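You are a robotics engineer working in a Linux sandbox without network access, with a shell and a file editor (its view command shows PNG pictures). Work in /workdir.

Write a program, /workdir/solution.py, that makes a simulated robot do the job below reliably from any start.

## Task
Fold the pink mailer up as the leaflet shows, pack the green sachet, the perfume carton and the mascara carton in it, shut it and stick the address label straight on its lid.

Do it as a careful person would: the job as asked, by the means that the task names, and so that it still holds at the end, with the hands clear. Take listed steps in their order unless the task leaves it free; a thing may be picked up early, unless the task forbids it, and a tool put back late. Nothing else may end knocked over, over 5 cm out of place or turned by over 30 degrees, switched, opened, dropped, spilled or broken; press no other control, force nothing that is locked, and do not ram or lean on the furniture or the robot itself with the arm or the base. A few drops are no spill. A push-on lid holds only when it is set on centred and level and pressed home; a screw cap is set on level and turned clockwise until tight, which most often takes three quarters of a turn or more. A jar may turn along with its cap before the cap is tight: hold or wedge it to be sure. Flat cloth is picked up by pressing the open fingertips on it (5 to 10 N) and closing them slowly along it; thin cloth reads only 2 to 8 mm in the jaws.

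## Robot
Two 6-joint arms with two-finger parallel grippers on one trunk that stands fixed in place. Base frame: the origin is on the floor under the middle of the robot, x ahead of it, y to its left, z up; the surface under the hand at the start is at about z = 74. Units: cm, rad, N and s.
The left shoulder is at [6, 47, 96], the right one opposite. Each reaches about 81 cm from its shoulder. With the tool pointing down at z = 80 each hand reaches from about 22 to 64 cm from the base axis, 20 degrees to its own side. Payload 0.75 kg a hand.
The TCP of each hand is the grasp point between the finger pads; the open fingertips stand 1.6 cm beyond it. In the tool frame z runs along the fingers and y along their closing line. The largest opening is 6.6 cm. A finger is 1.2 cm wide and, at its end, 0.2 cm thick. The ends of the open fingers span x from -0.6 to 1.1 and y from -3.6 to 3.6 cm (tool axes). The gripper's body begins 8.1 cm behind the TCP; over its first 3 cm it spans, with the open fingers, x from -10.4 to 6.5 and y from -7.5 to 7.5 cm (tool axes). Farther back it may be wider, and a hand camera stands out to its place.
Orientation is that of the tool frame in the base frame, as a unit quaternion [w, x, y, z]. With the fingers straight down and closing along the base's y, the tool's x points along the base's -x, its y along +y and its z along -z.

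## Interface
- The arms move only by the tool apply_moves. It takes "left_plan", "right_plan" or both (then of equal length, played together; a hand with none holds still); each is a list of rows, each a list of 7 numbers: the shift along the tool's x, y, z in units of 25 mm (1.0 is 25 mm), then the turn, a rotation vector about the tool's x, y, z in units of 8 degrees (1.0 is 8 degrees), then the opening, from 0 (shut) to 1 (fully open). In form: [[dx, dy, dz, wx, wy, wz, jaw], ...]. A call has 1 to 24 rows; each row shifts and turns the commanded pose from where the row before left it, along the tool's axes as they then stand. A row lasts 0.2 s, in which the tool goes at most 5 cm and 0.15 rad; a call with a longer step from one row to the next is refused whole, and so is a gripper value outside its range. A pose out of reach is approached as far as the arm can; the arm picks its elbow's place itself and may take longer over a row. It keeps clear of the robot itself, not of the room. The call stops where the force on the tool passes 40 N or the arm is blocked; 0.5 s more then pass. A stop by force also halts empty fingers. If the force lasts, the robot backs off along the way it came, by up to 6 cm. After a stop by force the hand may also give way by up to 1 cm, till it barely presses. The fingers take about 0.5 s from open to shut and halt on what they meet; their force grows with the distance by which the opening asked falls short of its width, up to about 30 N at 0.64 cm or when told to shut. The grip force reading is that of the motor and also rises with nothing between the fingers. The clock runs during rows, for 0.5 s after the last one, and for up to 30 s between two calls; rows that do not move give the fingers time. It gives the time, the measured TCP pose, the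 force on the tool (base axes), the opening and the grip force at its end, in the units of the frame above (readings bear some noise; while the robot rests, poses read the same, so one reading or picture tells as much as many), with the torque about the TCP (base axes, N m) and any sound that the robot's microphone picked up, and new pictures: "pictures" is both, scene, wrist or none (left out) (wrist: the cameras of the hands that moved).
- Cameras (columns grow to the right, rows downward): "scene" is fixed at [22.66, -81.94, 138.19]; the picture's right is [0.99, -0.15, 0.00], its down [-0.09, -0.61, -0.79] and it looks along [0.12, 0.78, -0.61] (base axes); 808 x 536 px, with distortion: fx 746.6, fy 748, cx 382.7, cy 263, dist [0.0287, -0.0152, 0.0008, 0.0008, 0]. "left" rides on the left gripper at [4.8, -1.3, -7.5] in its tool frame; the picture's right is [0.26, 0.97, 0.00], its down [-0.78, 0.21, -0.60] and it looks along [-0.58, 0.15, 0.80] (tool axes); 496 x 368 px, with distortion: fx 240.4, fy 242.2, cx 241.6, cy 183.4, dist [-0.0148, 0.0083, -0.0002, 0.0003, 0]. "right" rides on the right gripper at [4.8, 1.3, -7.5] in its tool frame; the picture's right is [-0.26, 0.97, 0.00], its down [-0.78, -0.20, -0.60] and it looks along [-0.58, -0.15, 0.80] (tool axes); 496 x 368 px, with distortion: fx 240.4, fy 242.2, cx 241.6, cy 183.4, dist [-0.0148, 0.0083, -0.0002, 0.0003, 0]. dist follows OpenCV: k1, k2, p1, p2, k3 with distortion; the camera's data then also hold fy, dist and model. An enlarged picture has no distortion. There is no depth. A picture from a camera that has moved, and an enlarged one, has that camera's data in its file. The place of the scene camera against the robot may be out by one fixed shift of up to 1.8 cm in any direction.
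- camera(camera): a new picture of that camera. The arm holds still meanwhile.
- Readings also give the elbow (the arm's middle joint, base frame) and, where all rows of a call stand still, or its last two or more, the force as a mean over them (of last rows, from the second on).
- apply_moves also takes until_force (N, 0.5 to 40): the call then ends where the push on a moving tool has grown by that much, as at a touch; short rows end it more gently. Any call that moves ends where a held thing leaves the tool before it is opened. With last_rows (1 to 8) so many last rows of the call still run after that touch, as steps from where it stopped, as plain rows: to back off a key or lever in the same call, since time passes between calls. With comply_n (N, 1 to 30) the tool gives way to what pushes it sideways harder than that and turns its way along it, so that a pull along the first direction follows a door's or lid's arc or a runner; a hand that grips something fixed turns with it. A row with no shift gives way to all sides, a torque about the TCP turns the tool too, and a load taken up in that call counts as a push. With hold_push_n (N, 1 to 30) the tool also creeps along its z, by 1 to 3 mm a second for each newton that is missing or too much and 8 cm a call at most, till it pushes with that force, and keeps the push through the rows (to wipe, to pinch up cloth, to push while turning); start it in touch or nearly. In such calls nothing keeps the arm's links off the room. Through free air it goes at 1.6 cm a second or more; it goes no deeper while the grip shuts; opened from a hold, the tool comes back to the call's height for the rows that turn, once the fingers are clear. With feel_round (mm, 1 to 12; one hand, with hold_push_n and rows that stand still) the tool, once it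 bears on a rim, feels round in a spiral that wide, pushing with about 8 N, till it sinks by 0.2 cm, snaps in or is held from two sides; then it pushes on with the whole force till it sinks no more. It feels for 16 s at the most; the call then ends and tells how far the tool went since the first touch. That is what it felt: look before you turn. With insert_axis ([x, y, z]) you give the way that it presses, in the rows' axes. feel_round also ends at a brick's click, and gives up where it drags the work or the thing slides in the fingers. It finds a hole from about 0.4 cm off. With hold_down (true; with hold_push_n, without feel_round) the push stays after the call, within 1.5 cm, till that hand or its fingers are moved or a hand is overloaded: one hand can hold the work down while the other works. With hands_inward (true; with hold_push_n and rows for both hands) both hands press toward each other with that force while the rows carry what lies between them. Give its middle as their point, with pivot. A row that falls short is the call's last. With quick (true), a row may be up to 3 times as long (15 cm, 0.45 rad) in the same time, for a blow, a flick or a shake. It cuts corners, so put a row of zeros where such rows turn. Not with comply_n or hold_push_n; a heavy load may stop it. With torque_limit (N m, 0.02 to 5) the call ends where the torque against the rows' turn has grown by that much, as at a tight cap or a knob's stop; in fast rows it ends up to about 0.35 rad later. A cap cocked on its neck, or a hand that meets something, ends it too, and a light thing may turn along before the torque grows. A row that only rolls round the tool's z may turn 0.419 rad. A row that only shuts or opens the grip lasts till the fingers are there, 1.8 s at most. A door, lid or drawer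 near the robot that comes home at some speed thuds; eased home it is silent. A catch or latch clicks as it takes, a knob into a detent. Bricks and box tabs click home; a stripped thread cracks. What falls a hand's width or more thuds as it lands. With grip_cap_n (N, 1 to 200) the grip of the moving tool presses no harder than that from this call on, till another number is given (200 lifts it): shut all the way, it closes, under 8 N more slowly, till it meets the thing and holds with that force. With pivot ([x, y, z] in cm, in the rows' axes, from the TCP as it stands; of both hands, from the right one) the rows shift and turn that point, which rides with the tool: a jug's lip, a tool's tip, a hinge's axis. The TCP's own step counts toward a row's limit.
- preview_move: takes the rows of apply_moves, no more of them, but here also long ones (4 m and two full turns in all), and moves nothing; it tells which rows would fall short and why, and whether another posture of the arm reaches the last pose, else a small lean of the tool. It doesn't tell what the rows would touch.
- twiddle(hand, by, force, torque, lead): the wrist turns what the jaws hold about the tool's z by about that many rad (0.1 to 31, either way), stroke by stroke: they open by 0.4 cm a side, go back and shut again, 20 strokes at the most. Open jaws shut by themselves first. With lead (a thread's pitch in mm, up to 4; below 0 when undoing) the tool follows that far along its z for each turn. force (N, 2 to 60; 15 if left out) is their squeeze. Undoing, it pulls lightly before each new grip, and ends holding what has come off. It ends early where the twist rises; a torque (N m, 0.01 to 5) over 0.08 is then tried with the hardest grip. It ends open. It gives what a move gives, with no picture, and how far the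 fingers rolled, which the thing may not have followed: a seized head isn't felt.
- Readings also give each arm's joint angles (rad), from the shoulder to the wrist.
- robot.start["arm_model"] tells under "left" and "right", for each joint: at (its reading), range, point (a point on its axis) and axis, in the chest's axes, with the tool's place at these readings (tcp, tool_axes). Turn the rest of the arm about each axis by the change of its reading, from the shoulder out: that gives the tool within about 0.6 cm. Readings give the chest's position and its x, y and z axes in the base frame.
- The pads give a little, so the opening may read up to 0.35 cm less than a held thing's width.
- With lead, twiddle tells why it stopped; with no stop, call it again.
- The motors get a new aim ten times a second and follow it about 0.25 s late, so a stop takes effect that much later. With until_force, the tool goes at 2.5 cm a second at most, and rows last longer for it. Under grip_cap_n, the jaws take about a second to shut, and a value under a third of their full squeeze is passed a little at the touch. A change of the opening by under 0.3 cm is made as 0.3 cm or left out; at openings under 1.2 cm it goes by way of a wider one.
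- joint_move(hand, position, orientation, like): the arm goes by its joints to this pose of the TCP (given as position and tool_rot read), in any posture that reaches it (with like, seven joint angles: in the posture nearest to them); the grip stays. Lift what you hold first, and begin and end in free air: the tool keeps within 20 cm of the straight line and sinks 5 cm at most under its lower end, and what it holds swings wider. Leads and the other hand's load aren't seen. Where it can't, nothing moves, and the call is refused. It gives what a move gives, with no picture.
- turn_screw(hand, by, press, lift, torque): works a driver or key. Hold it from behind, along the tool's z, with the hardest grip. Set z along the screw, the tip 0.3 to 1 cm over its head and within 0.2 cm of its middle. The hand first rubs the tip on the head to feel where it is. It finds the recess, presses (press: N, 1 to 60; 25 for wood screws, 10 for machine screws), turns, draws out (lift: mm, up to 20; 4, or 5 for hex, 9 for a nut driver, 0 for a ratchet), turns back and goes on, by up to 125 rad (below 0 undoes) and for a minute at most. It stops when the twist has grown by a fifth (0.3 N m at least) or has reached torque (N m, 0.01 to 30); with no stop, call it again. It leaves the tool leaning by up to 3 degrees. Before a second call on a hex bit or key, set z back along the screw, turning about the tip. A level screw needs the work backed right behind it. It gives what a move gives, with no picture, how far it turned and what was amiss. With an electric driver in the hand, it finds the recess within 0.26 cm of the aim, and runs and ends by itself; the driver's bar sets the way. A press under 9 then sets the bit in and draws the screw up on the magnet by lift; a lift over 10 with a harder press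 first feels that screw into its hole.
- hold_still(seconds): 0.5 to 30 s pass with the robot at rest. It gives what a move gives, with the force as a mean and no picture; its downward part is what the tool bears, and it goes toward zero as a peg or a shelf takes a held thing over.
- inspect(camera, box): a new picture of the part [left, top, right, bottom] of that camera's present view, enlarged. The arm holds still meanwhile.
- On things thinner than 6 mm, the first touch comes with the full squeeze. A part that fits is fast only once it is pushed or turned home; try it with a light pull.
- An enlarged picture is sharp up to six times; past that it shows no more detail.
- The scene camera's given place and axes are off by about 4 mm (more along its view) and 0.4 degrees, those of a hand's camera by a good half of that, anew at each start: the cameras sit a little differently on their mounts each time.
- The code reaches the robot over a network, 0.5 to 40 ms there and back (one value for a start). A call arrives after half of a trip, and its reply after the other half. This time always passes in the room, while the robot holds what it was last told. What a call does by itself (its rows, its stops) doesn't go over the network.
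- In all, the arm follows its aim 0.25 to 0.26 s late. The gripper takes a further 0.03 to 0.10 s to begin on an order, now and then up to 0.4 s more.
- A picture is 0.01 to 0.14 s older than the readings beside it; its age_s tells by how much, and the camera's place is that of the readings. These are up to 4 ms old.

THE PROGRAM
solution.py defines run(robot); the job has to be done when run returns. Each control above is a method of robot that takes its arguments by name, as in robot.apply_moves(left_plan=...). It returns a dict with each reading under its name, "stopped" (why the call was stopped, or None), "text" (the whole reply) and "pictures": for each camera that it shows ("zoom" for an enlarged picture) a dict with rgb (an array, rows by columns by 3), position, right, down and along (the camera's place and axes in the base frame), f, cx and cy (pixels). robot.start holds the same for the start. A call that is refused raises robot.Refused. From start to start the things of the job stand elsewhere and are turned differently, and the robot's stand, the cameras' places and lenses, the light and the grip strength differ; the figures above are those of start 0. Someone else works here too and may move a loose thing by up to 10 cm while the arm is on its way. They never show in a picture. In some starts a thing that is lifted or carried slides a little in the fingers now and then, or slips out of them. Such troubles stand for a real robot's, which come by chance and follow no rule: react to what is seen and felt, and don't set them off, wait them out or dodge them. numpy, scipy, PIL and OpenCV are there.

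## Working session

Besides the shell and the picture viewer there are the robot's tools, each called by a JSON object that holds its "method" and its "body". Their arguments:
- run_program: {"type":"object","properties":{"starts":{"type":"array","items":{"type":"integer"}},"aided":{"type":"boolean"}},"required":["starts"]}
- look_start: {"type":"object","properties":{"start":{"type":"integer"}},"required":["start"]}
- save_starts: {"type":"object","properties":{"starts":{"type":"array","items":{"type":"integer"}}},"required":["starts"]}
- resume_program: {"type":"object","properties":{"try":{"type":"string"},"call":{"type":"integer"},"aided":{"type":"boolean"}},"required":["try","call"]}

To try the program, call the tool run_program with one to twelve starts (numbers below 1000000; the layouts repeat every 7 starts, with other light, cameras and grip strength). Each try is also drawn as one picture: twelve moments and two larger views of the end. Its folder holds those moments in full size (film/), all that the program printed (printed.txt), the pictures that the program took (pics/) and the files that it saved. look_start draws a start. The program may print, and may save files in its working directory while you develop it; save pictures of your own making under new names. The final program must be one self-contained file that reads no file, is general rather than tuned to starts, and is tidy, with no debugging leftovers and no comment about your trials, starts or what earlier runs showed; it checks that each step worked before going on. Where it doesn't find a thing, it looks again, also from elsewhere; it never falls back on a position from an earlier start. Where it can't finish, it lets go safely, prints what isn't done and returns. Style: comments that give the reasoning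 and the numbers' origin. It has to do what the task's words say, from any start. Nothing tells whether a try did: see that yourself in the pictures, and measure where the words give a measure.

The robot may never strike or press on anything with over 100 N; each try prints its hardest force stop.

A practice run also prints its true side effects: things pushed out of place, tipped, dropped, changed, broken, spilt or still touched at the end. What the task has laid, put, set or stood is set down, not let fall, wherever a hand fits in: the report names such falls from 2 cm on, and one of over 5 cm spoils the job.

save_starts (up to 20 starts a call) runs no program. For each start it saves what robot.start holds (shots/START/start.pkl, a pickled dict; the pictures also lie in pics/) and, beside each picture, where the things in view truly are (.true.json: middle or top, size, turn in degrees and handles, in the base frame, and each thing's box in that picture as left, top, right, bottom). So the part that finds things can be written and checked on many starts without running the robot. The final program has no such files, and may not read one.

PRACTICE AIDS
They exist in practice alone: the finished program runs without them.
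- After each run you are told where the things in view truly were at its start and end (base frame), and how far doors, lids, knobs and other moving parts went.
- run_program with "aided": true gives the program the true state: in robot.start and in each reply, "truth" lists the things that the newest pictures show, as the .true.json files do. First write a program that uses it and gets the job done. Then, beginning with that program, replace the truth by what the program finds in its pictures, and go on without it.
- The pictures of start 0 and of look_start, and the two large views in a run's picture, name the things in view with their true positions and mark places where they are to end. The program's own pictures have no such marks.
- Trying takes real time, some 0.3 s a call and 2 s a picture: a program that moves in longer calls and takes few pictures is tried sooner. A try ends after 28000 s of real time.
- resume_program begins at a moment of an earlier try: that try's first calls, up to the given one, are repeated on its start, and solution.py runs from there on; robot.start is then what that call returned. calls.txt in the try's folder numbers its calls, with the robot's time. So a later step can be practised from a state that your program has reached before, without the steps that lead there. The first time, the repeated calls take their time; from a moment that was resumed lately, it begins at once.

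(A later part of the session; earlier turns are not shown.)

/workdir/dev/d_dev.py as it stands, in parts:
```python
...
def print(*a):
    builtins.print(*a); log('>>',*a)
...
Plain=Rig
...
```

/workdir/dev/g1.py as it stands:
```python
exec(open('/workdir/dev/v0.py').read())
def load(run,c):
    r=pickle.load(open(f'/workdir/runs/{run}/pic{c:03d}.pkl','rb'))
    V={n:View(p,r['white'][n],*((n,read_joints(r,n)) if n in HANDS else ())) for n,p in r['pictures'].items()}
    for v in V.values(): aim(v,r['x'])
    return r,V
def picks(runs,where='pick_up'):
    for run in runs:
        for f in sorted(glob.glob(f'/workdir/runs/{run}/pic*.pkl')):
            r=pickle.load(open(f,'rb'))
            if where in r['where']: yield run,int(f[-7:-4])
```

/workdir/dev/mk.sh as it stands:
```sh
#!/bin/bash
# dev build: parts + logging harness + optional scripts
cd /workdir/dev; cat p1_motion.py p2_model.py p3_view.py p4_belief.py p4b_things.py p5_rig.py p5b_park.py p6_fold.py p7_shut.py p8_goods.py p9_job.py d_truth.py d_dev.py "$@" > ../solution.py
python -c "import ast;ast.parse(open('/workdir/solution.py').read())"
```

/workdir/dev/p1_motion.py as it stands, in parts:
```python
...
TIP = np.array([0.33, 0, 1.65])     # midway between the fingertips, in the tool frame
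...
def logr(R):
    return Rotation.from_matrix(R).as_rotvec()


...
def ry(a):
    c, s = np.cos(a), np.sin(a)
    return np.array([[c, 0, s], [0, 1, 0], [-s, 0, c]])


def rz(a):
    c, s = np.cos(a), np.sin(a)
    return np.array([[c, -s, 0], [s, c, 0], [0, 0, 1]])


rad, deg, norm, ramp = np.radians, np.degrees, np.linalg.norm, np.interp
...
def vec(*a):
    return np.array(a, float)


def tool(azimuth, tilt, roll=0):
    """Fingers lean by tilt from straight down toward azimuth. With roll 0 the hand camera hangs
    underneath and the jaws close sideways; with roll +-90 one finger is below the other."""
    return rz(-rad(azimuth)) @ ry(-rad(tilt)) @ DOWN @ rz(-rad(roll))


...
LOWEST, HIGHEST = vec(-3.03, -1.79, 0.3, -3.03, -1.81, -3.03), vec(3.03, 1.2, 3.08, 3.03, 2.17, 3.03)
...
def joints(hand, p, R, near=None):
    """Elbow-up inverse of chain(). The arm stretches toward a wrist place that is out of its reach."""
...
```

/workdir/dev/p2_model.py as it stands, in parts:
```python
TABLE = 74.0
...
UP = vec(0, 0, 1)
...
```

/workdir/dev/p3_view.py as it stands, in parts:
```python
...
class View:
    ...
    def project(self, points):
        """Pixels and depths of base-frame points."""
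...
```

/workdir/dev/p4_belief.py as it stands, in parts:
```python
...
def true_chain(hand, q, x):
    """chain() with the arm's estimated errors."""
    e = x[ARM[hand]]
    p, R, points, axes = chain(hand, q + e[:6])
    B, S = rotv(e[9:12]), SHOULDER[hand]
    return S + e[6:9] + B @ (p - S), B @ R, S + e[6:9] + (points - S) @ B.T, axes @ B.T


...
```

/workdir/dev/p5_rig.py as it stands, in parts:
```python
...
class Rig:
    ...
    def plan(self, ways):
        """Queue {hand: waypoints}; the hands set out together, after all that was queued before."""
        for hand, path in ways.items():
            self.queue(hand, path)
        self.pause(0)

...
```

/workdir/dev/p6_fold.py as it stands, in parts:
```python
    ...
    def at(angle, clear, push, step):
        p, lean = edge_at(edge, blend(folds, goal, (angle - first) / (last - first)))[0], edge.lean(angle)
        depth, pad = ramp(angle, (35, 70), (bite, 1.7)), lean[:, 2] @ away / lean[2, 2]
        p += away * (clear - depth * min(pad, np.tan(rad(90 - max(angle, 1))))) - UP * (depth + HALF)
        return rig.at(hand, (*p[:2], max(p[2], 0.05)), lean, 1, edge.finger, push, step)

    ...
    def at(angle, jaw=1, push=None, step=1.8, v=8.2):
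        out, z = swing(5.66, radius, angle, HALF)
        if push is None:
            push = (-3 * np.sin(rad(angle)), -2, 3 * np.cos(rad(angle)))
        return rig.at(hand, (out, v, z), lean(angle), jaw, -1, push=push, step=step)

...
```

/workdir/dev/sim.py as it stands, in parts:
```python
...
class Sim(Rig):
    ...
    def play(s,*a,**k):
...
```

```bash
cd /workdir/dev; cat > g5.py <<'EOF'
exec(open('/workdir/dev/g1.py').read())
exec(open('p5_rig.py').read())
r,V=load('065_start115',152); v=V['right']; fing=v.robot.copy()
p0,R0=true_chain('right',v.q,r['x'])[:2]
me,mA=(v.eye-p0)@R0,R0.T@v.axes
L=[]
for k in range(7):
    T=json.load(open(f'/workdir/shots/{k}/pics/000_scene.true.json')); T=T if isinstance(T,list) else T['things']
    L+=[t for t in T if t['name'] in('green sachet','perfume carton','mascara carton','address label')]
print(len(L))
ims=[]
for (x,y,z,tilt) in ((38,42,22,-12),(41,34,24,-12),(41,30,24,-12),(41,36,26,-20),(39,38,27,-12),(39,35,26,-12)):
    R=np.diag([1,-1,1])@tool(90,tilt,0)@np.diag([1,-1,1]); p=vec(x,-y,74+z)-R@TIP
    v.eye=p+R@me; v.axes=R@mA
    im=np.dstack([fing*90]*3).astype(np.uint8)
    for t in L:
        lab=t['name']=='address label'
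        box=np.array(list(product((-.5,.5),repeat=3)))*t['size']@rz(rad(t['yaw'])).T+t['centre']
        if lab: box[:,1]*=-1
        px=v.project(box)[0]
        cv2.polylines(im,[cv2.convexHull(px.astype(np.int32))],True,{'g':(0,255,0),'p':(0,255,255),'m':(255,0,0),'a':(255,255,255)}[t['name'][0]])
    ims.append(im)
cv2.imwrite('m.png',np.vstack([np.hstack(ims[:3]),np.hstack(ims[3:])]))
EOF
python g5.py
```

```text
28
```

View /workdir/dev/m.png

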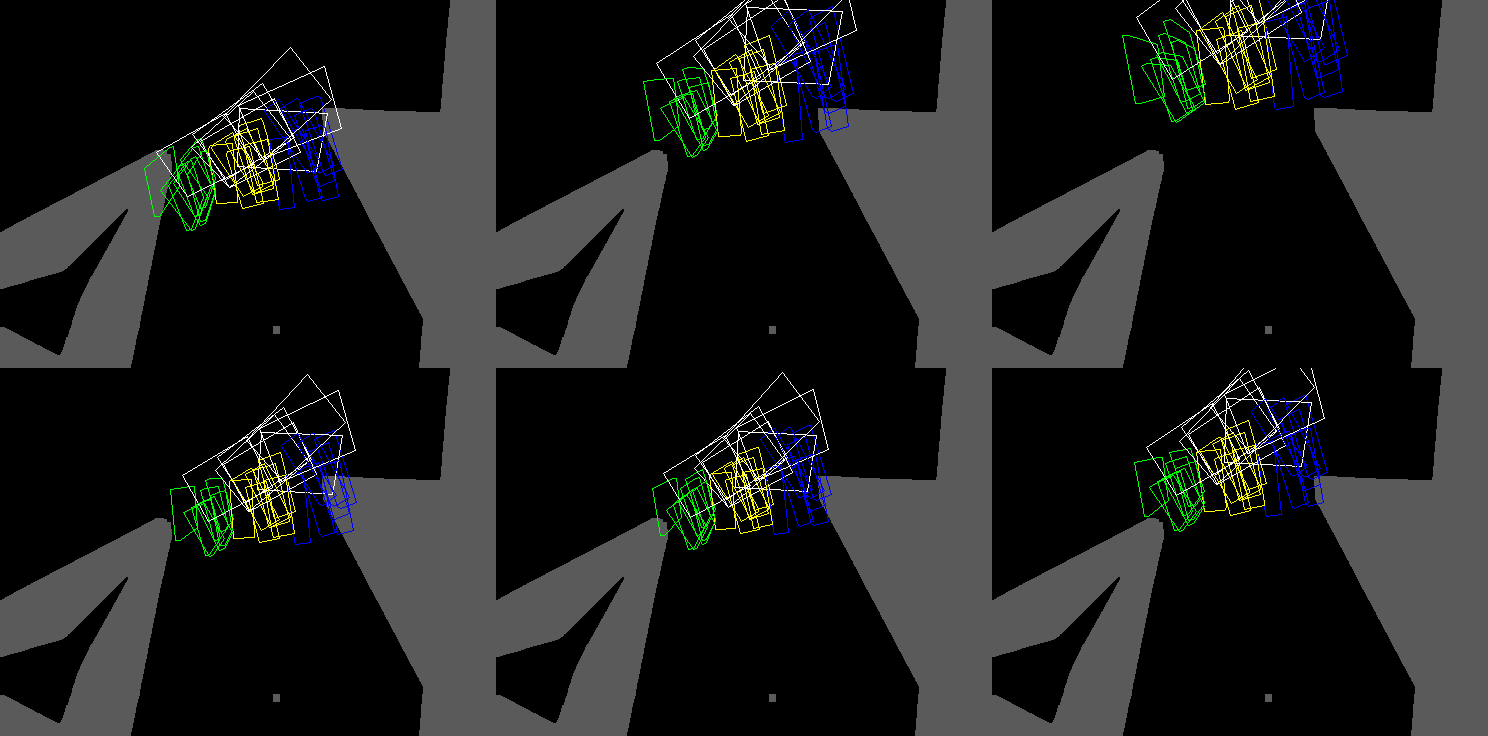

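```bash
cd /workdir/dev; cat > _t.py <<'EOF'
exec(open('/workdir/dev/p1_motion.py').read())
np.set_printoptions(precision=2, suppress=True, linewidth=170)
for (x,y,yaw) in ((35.7,37.3,17),(39.2,38.8,-20),(38.8,37.5,-15),(39.7,38.1,-26),(34.3,39.5,-9),(43.8,37.4,-14),(35.5,40.6,-30)):
    print(x,y,yaw)
    for az in (46,54,62,70,78):
        B=rz(rad(yaw)); o=vec(x,y,74)-B[:,0]*4.25; out=[];xm=99
        for along,up,slope in ((-.5,8,42),(-.5,.1,42),(1.3,.4,42),(3.5,4.5,50),(5,7.5,55),(5,11,45)):
            R=B@ry(rad(slope))@tool(az,90,90); tip=o+B@vec(along,0,7.5+up)
            q=joints('left',tip-R@TIP,R); out.append(q)
            for p in product((-3.6,2.5),(-7.5,7.5),(-7.5,-10.3)):
                P=tip+R@(vec(*p)-TIP)
                if P[2]<86: xm=min(xm,P[0])
        out=np.array(out); print('  ',az,'min',out.min(0),'max',out.max(0),'margin %.2f'%np.minimum(out-LOWEST,HIGHEST-out).min(),'rail x %.1f'%xm)
print('place')
for yaw in (-20,-8,0):
  for az in (46,54,62,70,78):
    B=rz(rad(yaw)); o=vec(35,3,74); out=[]
    for ahead,up in ((4.7,11),(4.7,5.4),(6.4,2.5),(9.5,2),(10.5,3)):
        R=B@ry(rad(45))@tool(az,90,90); tip=o+B@vec(4.35-ahead,-1.8,6.5+up); out.append(joints('left',tip-R@TIP,R))
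    out=np.array(out); print(yaw,az,'min',out.min(0),'max',out.max(0),'margin %.2f'%np.minimum(out-LOWEST,HIGHEST-out).min())
print(ry(rad(42))@tool(54,90,90))
EOF
python _t.py; grep -n "label" /workdir/runs/065_start112/log.txt | cut -c1-250 | head -20
```

```text
35.7 37.3 17
   46 min [ 0.08 -0.29  2.71 -2.48  0.73  0.08] max [ 0.18  0.46  2.99 -1.73  1.31  1.19] margin 0.09 rail x 17.3
   54 min [ 0.27 -0.15  2.68 -2.18  0.94  0.18] max [ 0.28  0.55  2.95 -1.69  1.33  1.22] margin 0.13 rail x 17.7
   62 min [ 0.36 -0.01  2.64 -1.93  1.12  0.26] max [ 0.39  0.62  2.89 -1.64  1.35  1.19] margin 0.19 rail x 18.2
   70 min [ 0.41  0.12  2.58 -1.74  1.27  0.33] max [ 0.45  0.69  2.81 -1.58  1.38  1.14] margin 0.27 rail x 18.9
   78 min [ 0.43  0.25  2.51 -1.58  1.41  0.37] max [ 0.48  0.76  2.72 -1.52  1.43  1.09] margin 0.36 rail x 19.8
39.2 38.8 -20
   46 min [ 0.29  0.15  2.18 -1.27  1.16 -0.  ] max [ 0.47  0.46  2.42 -1.06  1.27  0.7 ] margin 0.66 rail x 25.6
   54 min [ 0.31  0.26  2.1  -1.18  1.27  0.03] max [ 0.47  0.55  2.33 -1.05  1.39  0.65] margin 0.65 rail x 26.8
   62 min [ 0.32  0.36  2.02 -1.11  1.39  0.05] max [ 0.46  0.63  2.24 -1.04  1.52  0.61] margin 0.57 rail x 28.0
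   70 min [ 0.32  0.46  1.94 -1.09  1.51  0.06] max [ 0.44  0.72  2.14 -1.01  1.65  0.58] margin 0.48 rail x 29.1
   78 min [ 0.31  0.56  1.85 -1.07  1.63  0.07] max [ 0.41  0.81  2.05 -0.96  1.78  0.56] margin 0.39 rail x 30.1
38.8 37.5 -15
   46 min [ 0.26  0.09  2.27 -1.42  1.09 -0.01] max [ 0.43  0.43  2.52 -1.15  1.19  0.77] margin 0.56 rail x 24.1
   54 min [ 0.29  0.2   2.2  -1.3   1.22  0.03] max [ 0.44  0.51  2.44 -1.14  1.31  0.72] margin 0.64 rail x 25.2
   62 min [ 0.3   0.31  2.12 -1.21  1.33  0.06] max [ 0.44  0.6   2.35 -1.13  1.45  0.67] margin 0.60 rail x 26.4
   70 min [ 0.31  0.41  2.04 -1.16  1.45  0.08] max [ 0.42  0.69  2.26 -1.09  1.57  0.64] margin 0.51 rail x 27.7
   78 min [ 0.3   0.51  1.96 -1.14  1.57  0.1 ] max [ 0.4   0.78  2.16 -1.05  1.7   0.61] margin 0.42 rail x 28.7
39.7 38.1 -26
   46 min [ 0.25  0.21  2.1  -1.19  1.2  -0.01] max [ 0.43  0.49  2.33 -1.01  1.32  0.65] margin 0.71 rail x 27.4
   54 min [ 0.27  0.31  2.02 -1.1   1.32  0.01] max [ 0.43  0.58  2.23 -1.    1.45  0.6 ] margin 0.62 rail x 28.7
   62 min [ 0.27  0.41  1.93 -1.06  1.44  0.03] max [ 0.41  0.66  2.14 -0.99  1.58  0.56] margin 0.54 rail x 29.9
   70 min [ 0.27  0.51  1.84 -1.05  1.57  0.04] max [ 0.39  0.75  2.05 -0.95  1.71  0.54] margin 0.45 rail x 30.9
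   78 min [ 0.26  0.6   1.76 -1.04  1.69  0.04] max [ 0.36  0.84  1.96 -0.91  1.83  0.52] margin 0.34 rail x 32.0
34.3 39.5 -9
   46 min [ 0.38 -0.05  2.47 -1.44  1.08  0.07] max [ 0.61  0.39  2.71 -1.17  1.2   0.94] margin 0.37 rail x 18.5
   54 min [ 0.42  0.07  2.4  -1.3   1.19  0.12] max [ 0.61  0.48  2.62 -1.15  1.31  0.87] margin 0.46 rail x 19.5
   62 min [ 0.43  0.19  2.33 -1.2   1.28  0.16] max [ 0.6   0.57  2.54 -1.1   1.43  0.82] margin 0.54 rail x 20.6
   70 min [ 0.44  0.3   2.26 -1.14  1.39  0.19] max [ 0.58  0.65  2.45 -1.05  1.55  0.78] margin 0.55 rail x 21.8
   78 min [ 0.43  0.4   2.18 -1.11  1.49  0.22] max [ 0.55  0.74  2.37 -1.    1.66  0.75] margin 0.46 rail x 23.0
43.8 37.4 -14
   46 min [ 0.22  0.19  2.09 -1.45  1.08 -0.09] max [ 0.35  0.48  2.37 -1.15  1.16  0.65] margin 0.71 rail x 28.9
   54 min [ 0.25  0.29  2.02 -1.34  1.23 -0.06] max [ 0.37  0.56  2.28 -1.15  1.29  0.6 ] margin 0.64 rail x 30.0
   62 min [ 0.27  0.39  1.94 -1.26  1.35 -0.04] max [ 0.37  0.65  2.19 -1.15  1.44  0.55] margin 0.55 rail x 31.2
   70 min [ 0.27  0.49  1.85 -1.2   1.48 -0.02] max [ 0.37  0.74  2.09 -1.15  1.58  0.52] margin 0.46 rail x 32.4
   78 min [ 0.27  0.59  1.76 -1.2   1.6  -0.02] max [ 0.35  0.83  1.99 -1.11  1.71  0.49] margin 0.37 rail x 33.5
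35.5 40.6 -30
   46 min [ 0.35  0.16  2.18 -1.03  1.25  0.09] max [ 0.57  0.47  2.36 -0.91  1.41  0.7 ] margin 0.72 rail x 24.2
   54 min [ 0.35  0.27  2.1  -0.97  1.36  0.11] max [ 0.55  0.56  2.27 -0.88  1.53  0.66] margin 0.64 rail x 25.5
   62 min [ 0.35  0.37  2.02 -0.95  1.47  0.12] max [ 0.52  0.65  2.19 -0.85  1.65  0.63] margin 0.52 rail x 26.6
   70 min [ 0.34  0.46  1.94 -0.93  1.59  0.13] max [ 0.48  0.73  2.1  -0.8   1.76  0.6 ] margin 0.41 rail x 27.6
   78 min [ 0.32  0.56  1.86 -0.91  1.71  0.14] max [ 0.45  0.82  2.02 -0.76  1.88  0.59] margin 0.29 rail x 28.7
place
-20 46 min [-0.95  0.3   2.04 -2.58  0.45  0.12] max [-0.85  0.5   2.26 -2.03  0.66  0.67] margin 0.45
-20 54 min [-0.87  0.35  2.03 -2.38  0.65  0.12] max [-0.79  0.56  2.24 -1.97  0.82  0.58] margin 0.64
-20 62 min [-0.8   0.42  1.99 -2.23  0.84  0.13] max [-0.73  0.63  2.19 -1.92  0.98  0.52] margin 0.57
-20 70 min [-0.74  0.5   1.92 -2.1   1.01  0.13] max [-0.68  0.71  2.13 -1.87  1.12  0.49] margin 0.49
-20 78 min [-0.7   0.59  1.83 -1.99  1.17  0.12] max [-0.65  0.8   2.04 -1.83  1.26  0.45] margin 0.40
-8 46 min [-1.09  0.28  2.08 -3.11  0.3   0.57] max [-0.96  0.49  2.25 -2.67  0.61  0.93] margin -0.08
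-8 54 min [-1.01  0.31  2.1  -2.84  0.5   0.39] max [-0.88  0.54  2.26 -2.43  0.77  0.76] margin 0.19
-8 62 min [-0.93  0.37  2.09 -2.64  0.69  0.32] max [-0.82  0.6   2.25 -2.29  0.93  0.67] margin 0.39
-8 70 min [-0.86  0.44  2.04 -2.47  0.88  0.29] max [-0.76  0.67  2.21 -2.19  1.08  0.62] margin 0.53
-8 78 min [-0.8   0.52  1.98 -2.33  1.05  0.27] max [-0.71  0.75  2.14 -2.11  1.22  0.58] margin 0.45
0 46 min [-1.18  0.28  2.08  2.81  0.28  1.02] max [-1.03  0.49  2.2   3.03  0.6   1.12] margin -0.00
0 54 min [-1.11  0.3   2.12 -3.12  0.44  0.67] max [-0.96  0.53  2.24  3.13  0.74  0.9 ] margin -0.10
0 62 min [-1.03  0.35  2.13 -2.92  0.63  0.51] max [-0.89  0.59  2.25 -2.6   0.9   0.77] margin 0.11
0 70 min [-0.96  0.41  2.1  -2.73  0.81  0.43] max [-0.82  0.66  2.23 -2.45  1.06  0.69] margin 0.30
0 78 min [-0.89  0.49  2.05 -2.57  0.99  0.39] max [-0.76  0.73  2.18 -2.33  1.2   0.65] margin 0.46
[[-0.6  -0.67  0.44]
 [-0.59  0.   -0.81]
 [ 0.54 -0.74 -0.39]]
315:242 669 search<take_label l -10.4 37.6 22.0 F 7 -0 -0 w6.6/0;  | 36.8 3.3 -17.1
316:243 671 take_label<stick_label l -11.9 35.1 17.3 F 1 1 3 w6.6/0;  | 36.8 3.3 -17.1
317:244 677 take_label<stick_label l -14.6 29.2 13.7 F 0 -1 3 w5.1/0;  | 36.8 3.3 -17.1
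319:245 678 take_label<stick_label l -14.3 29.3 9.6 F -2 2 5 w5.1/0;  | 36.8 3.3 -17.1
320:>> trouble with sticking the label: a pose was out of reach
```

```bash
cd /workdir/dev; cat > _t.py <<'EOF'
exec(open('/workdir/dev/p1_motion.py').read())
np.set_printoptions(precision=2, suppress=True, linewidth=170)
def pts(R,tip):
    P=[p for p in product(np.linspace(-3.6,2.5,3),np.linspace(-7.5,7.5,9),(-7.5,-9,-10.3))]+[p for p in product((4,6),(-2.5,2.5),(-7,-9))]+[p for p in product((-6.5,-11.5),(-2.5,2.5),(-9.5,-14))]
    return tip+(np.array(P)-TIP)@R.T
def stand(P): return np.hypot(np.maximum(P[:,0]-17.5,0),np.maximum(P[:,2]-83.3,0)).min()+min(0,np.maximum(P[:,0]-17.5,P[:,2]-83.3).min())
for (x,y,yaw) in ((35.7,37.3,17),(33.5,37,30),(34.3,39.5,-9),(33,40,0),(33.5,41,-30)):
    print(x,y,yaw)
    for slope,along,up in ((38,.7,.1),(42,-.5,.1),(42,.7,.1),(50,1,.3),(55,1.3,.4),(60,1.5,.5)):
        line=f'  pitch {slope} at {along}:'
        for az in (-20,0,20,35,54,66,78):
            B=rz(rad(yaw)); o=vec(x,y,74)-B[:,0]*4.25
            R=B@ry(rad(slope))@tool(az,90,90); tip=o+B@vec(along,0,7.5+up); P=pts(R,tip)
            q=joints('left',tip-R@TIP,R)
            line+=f' | {az}: s{stand(P):4.1f} t{P[:,2].min()-74:4.1f} m{np.minimum(q-LOWEST,HIGHEST-q).min():.1f}'
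        print(line)
EOF
python _t.py; sed -n 318,322p /workdir/runs/065_start112/log.txt | cut -c1-600
```

```text
35.7 37.3 17
  pitch 38 at 0.7: | -20: s 1.0 t 6.5 m0.6 | 0: s 0.2 t 7.3 m0.4 | 20: s 0.7 t 6.2 m0.1 | 35: s 0.6 t 4.9 m0.0 | 54: s 1.3 t 3.0 m0.2 | 66: s 2.3 t 1.8 m0.3 | 78: s 3.6 t-0.1 m0.4
  pitch 42 at -0.5: | -20: s 0.8 t 7.3 m0.6 | 0: s 0.1 t 8.1 m0.4 | 20: s-0.4 t 6.9 m0.1 | 35: s 0.0 t 5.5 m0.0 | 54: s 0.2 t 3.5 m0.2 | 66: s 1.1 t 1.5 m0.3 | 78: s 2.3 t-0.4 m0.4
  pitch 42 at 0.7: | -20: s 1.6 t 7.3 m0.6 | 0: s 0.8 t 8.1 m0.4 | 20: s 0.7 t 6.9 m0.2 | 35: s 0.7 t 5.5 m0.1 | 54: s 1.3 t 3.5 m0.2 | 66: s 2.2 t 1.5 m0.3 | 78: s 3.4 t-0.4 m0.4
  pitch 50 at 1: | -20: s 3.5 t 9.0 m0.5 | 0: s 2.6 t10.0 m0.4 | 20: s 1.8 t 8.5 m0.2 | 35: s 1.9 t 7.0 m0.1 | 54: s 1.8 t 3.9 m0.2 | 66: s 2.5 t 1.4 m0.4 | 78: s 3.5 t-0.9 m0.5
  pitch 55 at 1.3: | -20: s 4.6 t10.0 m0.3 | 0: s 3.8 t11.1 m0.4 | 20: s 3.0 t 9.5 m0.3 | 35: s 2.5 t 7.9 m0.2 | 54: s 2.7 t 4.0 m0.3 | 66: s 2.8 t 1.3 m0.4 | 78: s 3.7 t-1.1 m0.5
  pitch 60 at 1.5: | -20: s 5.7 t11.1 m0.1 | 0: s 4.8 t12.2 m0.2 | 20: s 3.9 t10.5 m0.1 | 35: s 3.2 t 8.8 m0.2 | 54: s 3.4 t 4.1 m0.3 | 66: s 3.3 t 1.3 m0.4 | 78: s 3.9 t-1.3 m0.5
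33.5 37 30
  pitch 38 at 0.7: | -20: s 0.6 t 6.5 m0.8 | 0: s-0.3 t 7.3 m0.5 | 20: s-1.5 t 6.2 m0.2 | 35: s-1.3 t 4.9 m0.1 | 54: s-1.3 t 3.0 m0.1 | 66: s-0.8 t 1.8 m0.2 | 78: s 0.2 t-0.1 m0.3
  pitch 42 at -0.5: | -20: s 0.4 t 7.3 m0.7 | 0: s-0.3 t 8.1 m0.5 | 20: s-1.5 t 6.9 m0.2 | 35: s-2.2 t 5.5 m0.1 | 54: s-1.6 t 3.5 m0.0 | 66: s-1.9 t 1.5 m0.1 | 78: s-1.0 t-0.4 m0.3
  pitch 42 at 0.7: | -20: s 1.3 t 7.3 m0.7 | 0: s-0.1 t 8.1 m0.5 | 20: s-0.7 t 6.9 m0.2 | 35: s-1.3 t 5.5 m0.1 | 54: s-1.3 t 3.5 m0.1 | 66: s-0.8 t 1.5 m0.2 | 78: s-0.0 t-0.4 m0.3
  pitch 50 at 1: | -20: s 2.7 t 9.0 m0.5 | 0: s 1.3 t10.0 m0.5 | 20: s 0.3 t 8.5 m0.2 | 35: s-0.5 t 7.0 m0.1 | 54: s-0.4 t 3.9 m0.1 | 66: s-0.6 t 1.4 m0.2 | 78: s 0.0 t-0.9 m0.3
  pitch 55 at 1.3: | -20: s 3.8 t10.0 m0.4 | 0: s 2.4 t11.1 m0.5 | 20: s 1.1 t 9.5 m0.3 | 35: s 0.2 t 7.9 m0.1 | 54: s-0.1 t 4.0 m0.1 | 66: s-0.1 t 1.3 m0.2 | 78: s 0.2 t-1.1 m0.3
  pitch 60 at 1.5: | -20: s 4.9 t11.1 m0.3 | 0: s 3.5 t12.2 m0.4 | 20: s 1.9 t10.5 m0.3 | 35: s 0.8 t 8.8 m-0.1 | 54: s 0.3 t 4.1 m0.1 | 66: s 0.6 t 1.3 m0.2 | 78: s 0.4 t-1.3 m0.3
34.3 39.5 -9
  pitch 38 at 0.7: | -20: s-0.5 t 6.5 m0.2 | 0: s-0.3 t 7.3 m0.0 | 20: s-0.2 t 6.2 m0.1 | 35: s 0.9 t 4.9 m0.3 | 54: s 3.2 t 3.0 m0.5 | 66: s 5.0 t 1.8 m0.6 | 78: s 6.9 t-0.1 m0.5
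  pitch 42 at -0.5: | -20: s-0.5 t 7.3 m0.2 | 0: s-0.1 t 8.1 m0.0 | 20: s-0.1 t 6.9 m0.1 | 35: s 0.1 t 5.5 m0.2 | 54: s 2.0 t 3.5 m0.5 | 66: s 3.7 t 1.5 m0.6 | 78: s 5.5 t-0.4 m0.5
  pitch 42 at 0.7: | -20: s-0.3 t 7.3 m0.2 | 0: s 0.2 t 8.1 m0.1 | 20: s 0.7 t 6.9 m0.1 | 35: s 1.0 t 5.5 m0.3 | 54: s 3.2 t 3.5 m0.5 | 66: s 4.9 t 1.5 m0.6 | 78: s 6.7 t-0.4 m0.5
  pitch 50 at 1: | -20: s 1.4 t 9.0 m0.3 | 0: s 1.9 t10.0 m0.2 | 20: s 2.3 t 8.5 m0.2 | 35: s 2.6 t 7.0 m0.3 | 54: s 3.7 t 3.9 m0.5 | 66: s 5.1 t 1.4 m0.6 | 78: s 6.7 t-0.9 m0.5
  pitch 55 at 1.3: | -20: s 2.5 t10.0 m0.3 | 0: s 2.9 t11.1 m0.2 | 20: s 3.3 t 9.5 m0.3 | 35: s 3.7 t 7.9 m0.4 | 54: s 4.4 t 4.0 m0.6 | 66: s 5.5 t 1.3 m0.6 | 78: s 6.9 t-1.1 m0.5
  pitch 60 at 1.5: | -20: s 3.5 t11.1 m0.1 | 0: s 4.0 t12.2 m-0.1 | 20: s 4.4 t10.5 m0.3 | 35: s 4.6 t 8.8 m0.4 | 54: s 5.2 t 4.1 m0.6 | 66: s 5.9 t 1.3 m0.7 | 78: s 7.0 t-1.3 m0.5
33 40 0
  pitch 38 at 0.7: | -20: s-0.9 t 6.5 m0.3 | 0: s-1.1 t 7.3 m0.1 | 20: s-1.0 t 6.2 m0.0 | 35: s-0.8 t 4.9 m0.1 | 54: s 0.4 t 3.0 m0.4 | 66: s 1.9 t 1.8 m0.5 | 78: s 3.7 t-0.1 m0.5
  pitch 42 at -0.5: | -20: s-1.1 t 7.3 m0.3 | 0: s-1.1 t 8.1 m0.0 | 20: s-1.0 t 6.9 m-0.0 | 35: s-1.1 t 5.5 m0.1 | 54: s-0.8 t 3.5 m0.3 | 66: s 0.6 t 1.5 m0.5 | 78: s 2.3 t-0.4 m0.5
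  pitch 42 at 0.7: | -20: s-0.5 t 7.3 m0.3 | 0: s-0.1 t 8.1 m0.1 | 20: s-0.4 t 6.9 m0.0 | 35: s-0.5 t 5.5 m0.1 | 54: s 0.4 t 3.5 m0.4 | 66: s 1.8 t 1.5 m0.5 | 78: s 3.5 t-0.4 m0.5
  pitch 50 at 1: | -20: s 0.9 t 9.0 m0.3 | 0: s 0.9 t10.0 m0.1 | 20: s 1.0 t 8.5 m0.1 | 35: s 1.0 t 7.0 m0.2 | 54: s 1.0 t 3.9 m0.4 | 66: s 2.1 t 1.4 m0.5 | 78: s 3.5 t-0.9 m0.5
  pitch 55 at 1.3: | -20: s 2.0 t10.0 m0.3 | 0: s 2.1 t11.1 m0.2 | 20: s 2.0 t 9.5 m0.2 | 35: s 2.0 t 7.9 m0.2 | 54: s 2.0 t 4.0 m0.4 | 66: s 2.5 t 1.3 m0.6 | 78: s 3.8 t-1.1 m0.5
  pitch 60 at 1.5: | -20: s 2.9 t11.1 m0.1 | 0: s 3.3 t12.2 m0.1 | 20: s 2.9 t10.5 m0.2 | 35: s 2.9 t 8.8 m0.3 | 54: s 2.9 t 4.1 m0.5 | 66: s 3.0 t 1.3 m0.6 | 78: s 4.0 t-1.3 m0.5
33.5 41 -30
  pitch 38 at 0.7: | -20: s-1.2 t 6.5 m-0.0 | 0: s-0.3 t 7.3 m0.1 | 20: s 1.8 t 6.2 m0.3 | 35: s 3.9 t 4.9 m0.5 | 54: s 7.1 t 3.0 m0.6 | 66: s 8.6 t 1.8 m0.5 | 78: s10.3 t-0.1 m0.4
  pitch 42 at -0.5: | -20: s-1.1 t 7.3 m-0.0 | 0: s-0.1 t 8.1 m0.1 | 20: s 1.1 t 6.9 m0.3 | 35: s 3.0 t 5.5 m0.5 | 54: s 6.0 t 3.5 m0.7 | 66: s 7.6 t 1.5 m0.5 | 78: s 9.2 t-0.4 m0.4
  pitch 42 at 0.7: | -20: s-0.3 t 7.3 m0.0 | 0: s 0.6 t 8.1 m0.1 | 20: s 2.0 t 6.9 m0.4 | 35: s 4.0 t 5.5 m0.5 | 54: s 7.1 t 3.5 m0.7 | 66: s 8.6 t 1.5 m0.5 | 78: s10.2 t-0.4 m0.4
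  pitch 50 at 1: | -20: s 0.8 t 9.0 m0.1 | 0: s 2.1 t10.0 m0.2 | 20: s 3.6 t 8.5 m0.4 | 35: s 5.0 t 7.0 m0.6 | 54: s 7.3 t 3.9 m0.7 | 66: s 8.8 t 1.4 m0.6 | 78: s10.2 t-0.9 m0.4
  pitch 55 at 1.3: | -20: s 1.8 t10.0 m0.2 | 0: s 3.1 t11.1 m0.2 | 20: s 4.5 t 9.5 m0.4 | 35: s 5.7 t 7.9 m0.6 | 54: s 7.6 t 4.0 m0.7 | 66: s 9.0 t 1.3 m0.6 | 78: s10.4 t-1.1 m0.4
  pitch 60 at 1.5: | -20: s 2.7 t11.1 m0.1 | 0: s 4.1 t12.2 m0.3 | 20: s 5.4 t10.5 m0.5 | 35: s 6.5 t 8.8 m0.6 | 54: s 8.0 t 4.1 m0.7 | 66: s 9.3 t 1.3 m0.6 | 78: s10.5 t-1.3 m0.4
  !! ["left hand out of reach, approached as far as the arm can: row 3 (row 3: the arm would meet the robot's body; short by 1.9 cm and 0.017 rad)"]
245 678 take_label<stick_label l -14.3 29.3 9.6 F -2 2 5 w5.1/0;  | 36.8 3.3 -17.1
>> trouble with sticking the label: a pose was out of reach
  !! ["left hand out of reach, approached as far as the arm can: row 4 (row 4: the arm would meet the robot's body; short by 1.3 cm and 0.017 rad)"]
246 679 back_off<withdraw l -14.4 29.3 9.7 F 0 -1 -6 w6.6/0; r -6.8 18.0 20.5 F 0 0 -4 w6.6/0;  | 36.8 3.3 -17.1
```

```bash
cd /workdir/dev; cat > x1.py <<'EOF'

def run(robot):
    rig=Plain(robot)
    rig.plan({'left':[rig.at('left',(38,36,24),(54,50,90),1,frame=(TABLE*UP,np.eye(3)))]}); rig.play()
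    p,A=rig.command['left']; first=True
    for (x,y,yaw) in ((35.7,37.3,17),(33.5,37,30),(34.3,39.5,-9),(33,40,0),(33.5,41,-30),(38,40,30)):
        print(x,y,yaw)
        for slope,along,up in ((38,.7,.1),(42,-.5,.1),(42,.7,.1),(50,1,.3),(58,1.3,.4)):
            line=f'  pitch {slope} at {along}:'
            for az in (-30,-15,0,20,54,66,78):
                B=rz(rad(yaw)); o=vec(x,y,74)-B[:,0]*4.25
                R=B@ry(rad(slope))@tool(az,90,90); tcp=o+B@vec(along,0,7.5+up)-R@TIP
                rows=[[*map(float,(tcp+8*UP-p)@A/2.5),*map(float,deg(logr(A.T@R))/8),1.0],[*map(float,-8*UP@R/2.5),0,0,0,1.0]]
                t=robot.preview_move(left_plan=rows)['text']
                if first: print(t); first=False
                m=re.findall(r'row (\d+): ([^;]*); short by ([\d.]+) cm',t)
                line+=f' | {az}: '+(' '.join(a+b.replace("the arm would meet the robot's ",'')[:12]+c for a,b,c in m) if m else 'ok' if 'short' not in t else t[:150])
            print(line)
EOF
./mk.sh x1.py
```

```text
(no output)
```

{"method": "run_program", "body": {"starts": [0], "aided": true}}

```text
start 0: the program ran to its end; ended at 4 s after 211 calls; force stops 0; side effects: none; picture: runs/066_start0/film.png
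truly, at the start (base frame, cm): pink mailer middle [34.6, -5.7, 74.1], turned -59.0 degrees; green sachet middle [45.7, -35.1, 78.4], turned -89.0 degrees; pink mailer inside top [35.0, -5.5, 74.3], turned -59.0 degrees; perfume carton middle [38.2, -35.3, 77.2], turned -86.0 degrees; mascara carton middle [30.7, -35.4, 77.2], turned -80.0 degrees; address label middle [35.7, 37.3, 81.5], turned -73.0 degrees; pink mailer back wall middle [42.2, -1.2, 74.1], turned to -0.0 degrees (shut 90.0, open 0.0); pink mailer left back ear middle [36.2, 8.6, 74.1], turned to 0.0 degrees (shut 90.0, open 0.0); pink mailer left outer wall middle [28.2, 5.1, 74.1], turned to -0.0 degrees (shut 90.0, open 0.0); pink mailer left wall top middle [26.4, 8.0, 74.1], turned to 0.0 degrees (shut 90.0, open 0.0); sample block middle [37.7, -35.3, 75.2], turned -89.0 degrees; pink mailer front wall middle [27.1, -10.2, 74.1], turned to 0.0 degrees (shut 90.0, open 0.0); pink mailer left front ear middle [21.3, -0.3, 74.1], turned to -0.0 degrees (shut 90.0, open 0.0); pink mailer lid middle [49.6, 3.3, 74.1], turned to -0.0 degrees (shut 90.0, open 0.0); pink mailer left inner wall middle [24.7, 11.0, 74.1], turned to 0.0 degrees (shut 90.0, open 0.0); pink mailer left lid wing middle [44.2, 12.3, 74.1], turned to 0.0 degrees (shut 90.0, open 0.0)
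truly, at the end (base frame, cm): pink mailer middle [34.6, -5.7, 74.1], turned -59.0 degrees; green sachet middle [45.7, -35.1, 78.4], turned -89.0 degrees; pink mailer inside top [35.0, -5.5, 74.3], turned -59.0 degrees; perfume carton middle [38.2, -35.3, 77.2], turned -86.0 degrees; mascara carton middle [30.7, -35.4, 77.2], turned -80.0 degrees; address label middle [35.7, 37.3, 81.5], turned -73.0 degrees; label feeder middle [39.6, 38.5, 77.7], turned -73.0 degrees; sample block middle [37.7, -35.3, 75.2], turned -89.0 degrees; pink mailer right front ear middle [33.1, -20.0, 74.1], turned to -0.0 degrees (shut 90.0, open 0.0); pink mailer right inner wall middle [44.6, -22.3, 74.1], turned to 0.0 degrees (shut 90.0, open 0.0); pink mailer right wall top middle [42.9, -19.4, 74.1], turned to 0.0 degrees (shut 90.0, open 0.0); pink mailer right outer wall middle [41.1, -16.4, 74.1], turned to -0.0 degrees (shut 90.0, open 0.0); pink mailer front wall middle [27.1, -10.2, 74.1], turned to 0.0 degrees (shut 90.0, open 0.0); pink mailer right back ear middle [48.0, -11.1, 74.1], turned to 0.0 degrees (shut 90.0, open 0.0); pink mailer left lid wing middle [44.2, 12.3, 74.1], turned to 0.0 degrees (shut 90.0, open 0.0); pink mailer left back ear middle [36.2, 8.6, 74.1], turned to 0.0 degrees (shut 90.0, open 0.0)
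truly, parts that move: pink mailer back wall turns from 90 (shut) to 0 (open) degrees: -0 at the start, -0 to -0 on the way, -0 at the end; pink mailer left back ear turns from 90 (shut) to 0 (open) degrees: 0 at the start, 0 to 0 on the way, 0 at the end; pink mailer left outer wall turns from 90 (shut) to 0 (open) degrees: -0 at the start, -0 to -0 on the way, -0 at the end; pink mailer left wall top turns from 90 (shut) to 0 (open) degrees: 0 at the start, 0 to 0 on the way, 0 at the end; pink mailer front wall turns from 90 (shut) to 0 (open) degrees: 0 at the start, 0 to 0 on the way, 0 at the end; pink mailer left front ear turns from 90 (shut) to 0 (open) degrees: -0 at the start, -0 to -0 on the way, -0 at the end; pink mailer lid turns from 90 (shut) to 0 (open) degrees: -0 at the start, -0 to -0 on the way, -0 at the end; pink mailer left inner wall turns from 90 (shut) to 0 (open) degrees: 0 at the start, 0 to 0 on the way, 0 at the end
arm can'2.5 | 20: ok | 54: ok | 66: ok | 78: ok
  pitch 42 at -0.5: | -30: 1the arm can'7.5 | -15: 1the arm can'5.2 | 0: 1the arm can'2.5 | 20: 2body0.6 | 54: ok | 66: ok | 78: ok
  pitch 42 at 0.7: | -30: 1the arm can'7.0 | -15: 1the arm can'4.9 | 0: 1the arm can'1.9 | 20: ok | 54: ok | 66: ok | 78: ok
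  pitch 50 at 1: | -30: 1joint 6 at i1.9 | -15: 2joint 6 at i7.9 | 0: 2joint 6 at i4.9 | 20: ok | 54: ok | 66: ok | 78: ok
  pitch 58 at 1.3: | -30: 2joint 6 at i6.9 | -15: 2joint 6 at i3.2 | 0: 2joint 6 at i1.2 | 20: ok | 54: ok | 66: ok | 78: ok
33 40 0
  pitch 38 at 0.7: | -30: 1the arm can'8.0 | -15: 1the arm can'6.5 | 0: 1the arm can'4.3 | 20: 2body5.2 | 54: ok | 66: ok | 78: ok
  pitch 42 at -0.5: | -30: 1the arm can'8.5 | -15: 1joint 6 at i3.7 | 0: 1the arm can'4.6 | 20: 2body6.8 | 54: ok | 66: ok | 78: ok
  pitch 42 at 0.7: | -30: 1the arm can'8.0 | -15: 1the arm can'6.2 | 0: 1the arm can'4.2 | 20: 2body4.0 | 54: ok | 66: ok | 78: ok
  pitch 50 at 1: | -30: 1joint 6 at i2.8 | -15: 1joint 6 at i1.3 | 0: 2joint 6 at i6.1 | 20: ok | 54: ok | 66: ok | 78: ok
  pitch 58 at 1.3: | -30: 1joint 6 at i0.7 | -15: 2joint 6 at i5.2 | 0: 2joint 6 at i2.1 | 20: ok | 54: ok | 66: ok | 78: ok
33.5 41 -30
  pitch 38 at 0.7: | -30: 1the arm can'4.8 | -15: 2body1.9 | 0: ok | 20: ok | 54: ok | 66: ok | 78: ok
  pitch 42 at -0.5: | -30: 1the arm can'5.0 | -15: 2the arm can'7.6 | 0: 2body0.4 | 20: ok | 54: ok | 66: ok | 78: ok
  pitch 42 at 0.7: | -30: 1the arm can'4.8 | -15: 2the arm can'7.9 | 0: ok | 20: ok | 54: ok | 66: ok | 78: ok
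  pitch 50 at 1: | -30: 2joint 6 at i7.2 | -15: 2the arm can'5.8 | 0: ok | 20: ok | 54: ok | 66: ok | 78: ok
  pitch 58 at 1.3: | -30: 2joint 6 at i4.0 | -15: 2the arm can'2.5 | 0: ok | 20: ok | 54: ok | 66: ok | 78: ok
38 40 30
  pitch 38 at 0.7: | -30: 1joint 6 at i4.8 | -15: 1the arm can'6.1 | 0: 1the arm can'5.5 | 20: 1the arm can'4.1 | 54: 2body1.9 | 66: 2body2.1 | 78: ok
  pitch 42 at -0.5: | -30: 1joint 6 at i4.6 | -15: 1the arm can'6.3 | 0: 1the arm can'5.7 | 20: 1the arm can'4.1 | 54: 2body1.8 | 66: 2body3.4 | 78: ok
  pitch 42 at 0.7: | -30: 1joint 6 at i4.3 | -15: 1the arm can'6.0 | 0: 1the arm can'5.1 | 20: 1the arm can'4.0 | 54: 2body0.8 | 66: ok | 78: ok
  pitch 50 at 1: | -30: 1joint 6 at i3.1 | -15: 1joint 6 at i2.9 | 0: 1joint 6 at i2.6 | 20: 1the arm can'2.9 | 54: ok | 66: ok | 78: ok
  pitch 58 at 1.3: | -30: 1joint 6 at i1.7 | -15: 1joint 6 at i1.4 | 0: 1joint 6 at i0.9 | 20: 2joint 6 at i6.8 | 54: ok | 66: ok | 78: ok
```

```bash
cd /workdir; head -32 runs/066_start0/printed.txt | sed "s/the arm can'/X/g; s/joint 6 at i/J/g" | cut -c1-260
```

```text
35.7 37.3 17
left hand would fall short: row 1, 2 (row 1: Xt take that pose from this posture; short by 7.3 cm and 1.134 rad; another posture of the arm reaches the last pose)
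  pitch 38 at 0.7: | -30: 1X7.3 | -15: 1X6.6 | 0: 1X5.8 | 20: 1joint 4 at i3.0 | 54: 2body2.6 | 66: ok | 78: ok
  pitch 42 at -0.5: | -30: 1J5.3 | -15: 1J4.8 | 0: 1X6.2 | 20: 1X3.6 | 54: 2body2.6 | 66: 2body0.6 | 78: ok
  pitch 42 at 0.7: | -30: 1X7.2 | -15: 1J4.5 | 0: 1X5.7 | 20: 1joint 4 at i2.6 | 54: 2body1.2 | 66: ok | 78: ok
  pitch 50 at 1: | -30: 1J3.4 | -15: 1J2.9 | 0: 1J2.2 | 20: 1X2.2 | 54: ok | 66: ok | 78: ok
  pitch 58 at 1.3: | -30: 1J1.7 | -15: 1J1.1 | 0: 2J8.1 | 20: 2J4.1 | 54: ok | 66: ok | 78: ok
33.5 37 30
  pitch 38 at 0.7: | -30: 1J6.5 | -15: 1X8.3 | 0: 1X7.4 | 20: 1X5.9 | 54: 2body7.9 | 66: 2body7.9 | 78: 2body8.0
  pitch 42 at -0.5: | -30: 1J6.5 | -15: 1X8.9 | 0: 1X7.8 | 20: 2body4.6 | 54: 1body0.4 | 66: 1body0.5 | 78: 1body0.5
  pitch 42 at 0.7: | -30: 1J6.0 | -15: 1J5.8 | 0: 1X7.1 | 20: 2body3.4 | 54: 2body6.4 | 66: 2body6.5 | 78: 2body8.0
  pitch 50 at 1: | -30: 1J4.7 | -15: 1J4.4 | 0: 1J4.1 | 20: 1X4.9 | 54: 2body3.3 | 66: 2body5.0 | 78: 2body6.6
  pitch 58 at 1.3: | -30: 1J3.1 | -15: 1J2.9 | 0: 1J2.4 | 20: 1J1.3 | 54: 2body0.5 | 66: 2body3.5 | 78: 2body5.3
34.3 39.5 -9
  pitch 38 at 0.7: | -30: 1X7.0 | -15: 1X5.2 | 0: 1X2.5 | 20: ok | 54: ok | 66: ok | 78: ok
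  pitch 42 at -0.5: | -30: 1X7.5 | -15: 1X5.2 | 0: 1X2.5 | 20: 2body0.6 | 54: ok | 66: ok | 78: ok
  pitch 42 at 0.7: | -30: 1X7.0 | -15: 1X4.9 | 0: 1X1.9 | 20: ok | 54: ok | 66: ok | 78: ok
  pitch 50 at 1: | -30: 1J1.9 | -15: 2J7.9 | 0: 2J4.9 | 20: ok | 54: ok | 66: ok | 78: ok
  pitch 58 at 1.3: | -30: 2J6.9 | -15: 2J3.2 | 0: 2J1.2 | 20: ok | 54: ok | 66: ok | 78: ok
33 40 0
  pitch 38 at 0.7: | -30: 1X8.0 | -15: 1X6.5 | 0: 1X4.3 | 20: 2body5.2 | 54: ok | 66: ok | 78: ok
  pitch 42 at -0.5: | -30: 1X8.5 | -15: 1J3.7 | 0: 1X4.6 | 20: 2body6.8 | 54: ok | 66: ok | 78: ok
  pitch 42 at 0.7: | -30: 1X8.0 | -15: 1X6.2 | 0: 1X4.2 | 20: 2body4.0 | 54: ok | 66: ok | 78: ok
  pitch 50 at 1: | -30: 1J2.8 | -15: 1J1.3 | 0: 2J6.1 | 20: ok | 54: ok | 66: ok | 78: ok
  pitch 58 at 1.3: | -30: 1J0.7 | -15: 2J5.2 | 0: 2J2.1 | 20: ok | 54: ok | 66: ok | 78: ok
33.5 41 -30
  pitch 38 at 0.7: | -30: 1X4.8 | -15: 2body1.9 | 0: ok | 20: ok | 54: ok | 66: ok | 78: ok
  pitch 42 at -0.5: | -30: 1X5.0 | -15: 2X7.6 | 0: 2body0.4 | 20: ok | 54: ok | 66: ok | 78: ok
  pitch 42 at 0.7: | -30: 1X4.8 | -15: 2X7.9 | 0: ok | 20: ok | 54: ok | 66: ok | 78: ok
  pitch 50 at 1: | -30: 2J7.2 | -15: 2X5.8 | 0: ok | 20: ok | 54: ok | 66: ok | 78: ok
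  pitch 58 at 1.3: | -30: 2J4.0 | -15: 2X2.5 | 0: ok | 20: ok | 54: ok | 66: ok | 78: ok
38 40 30
```

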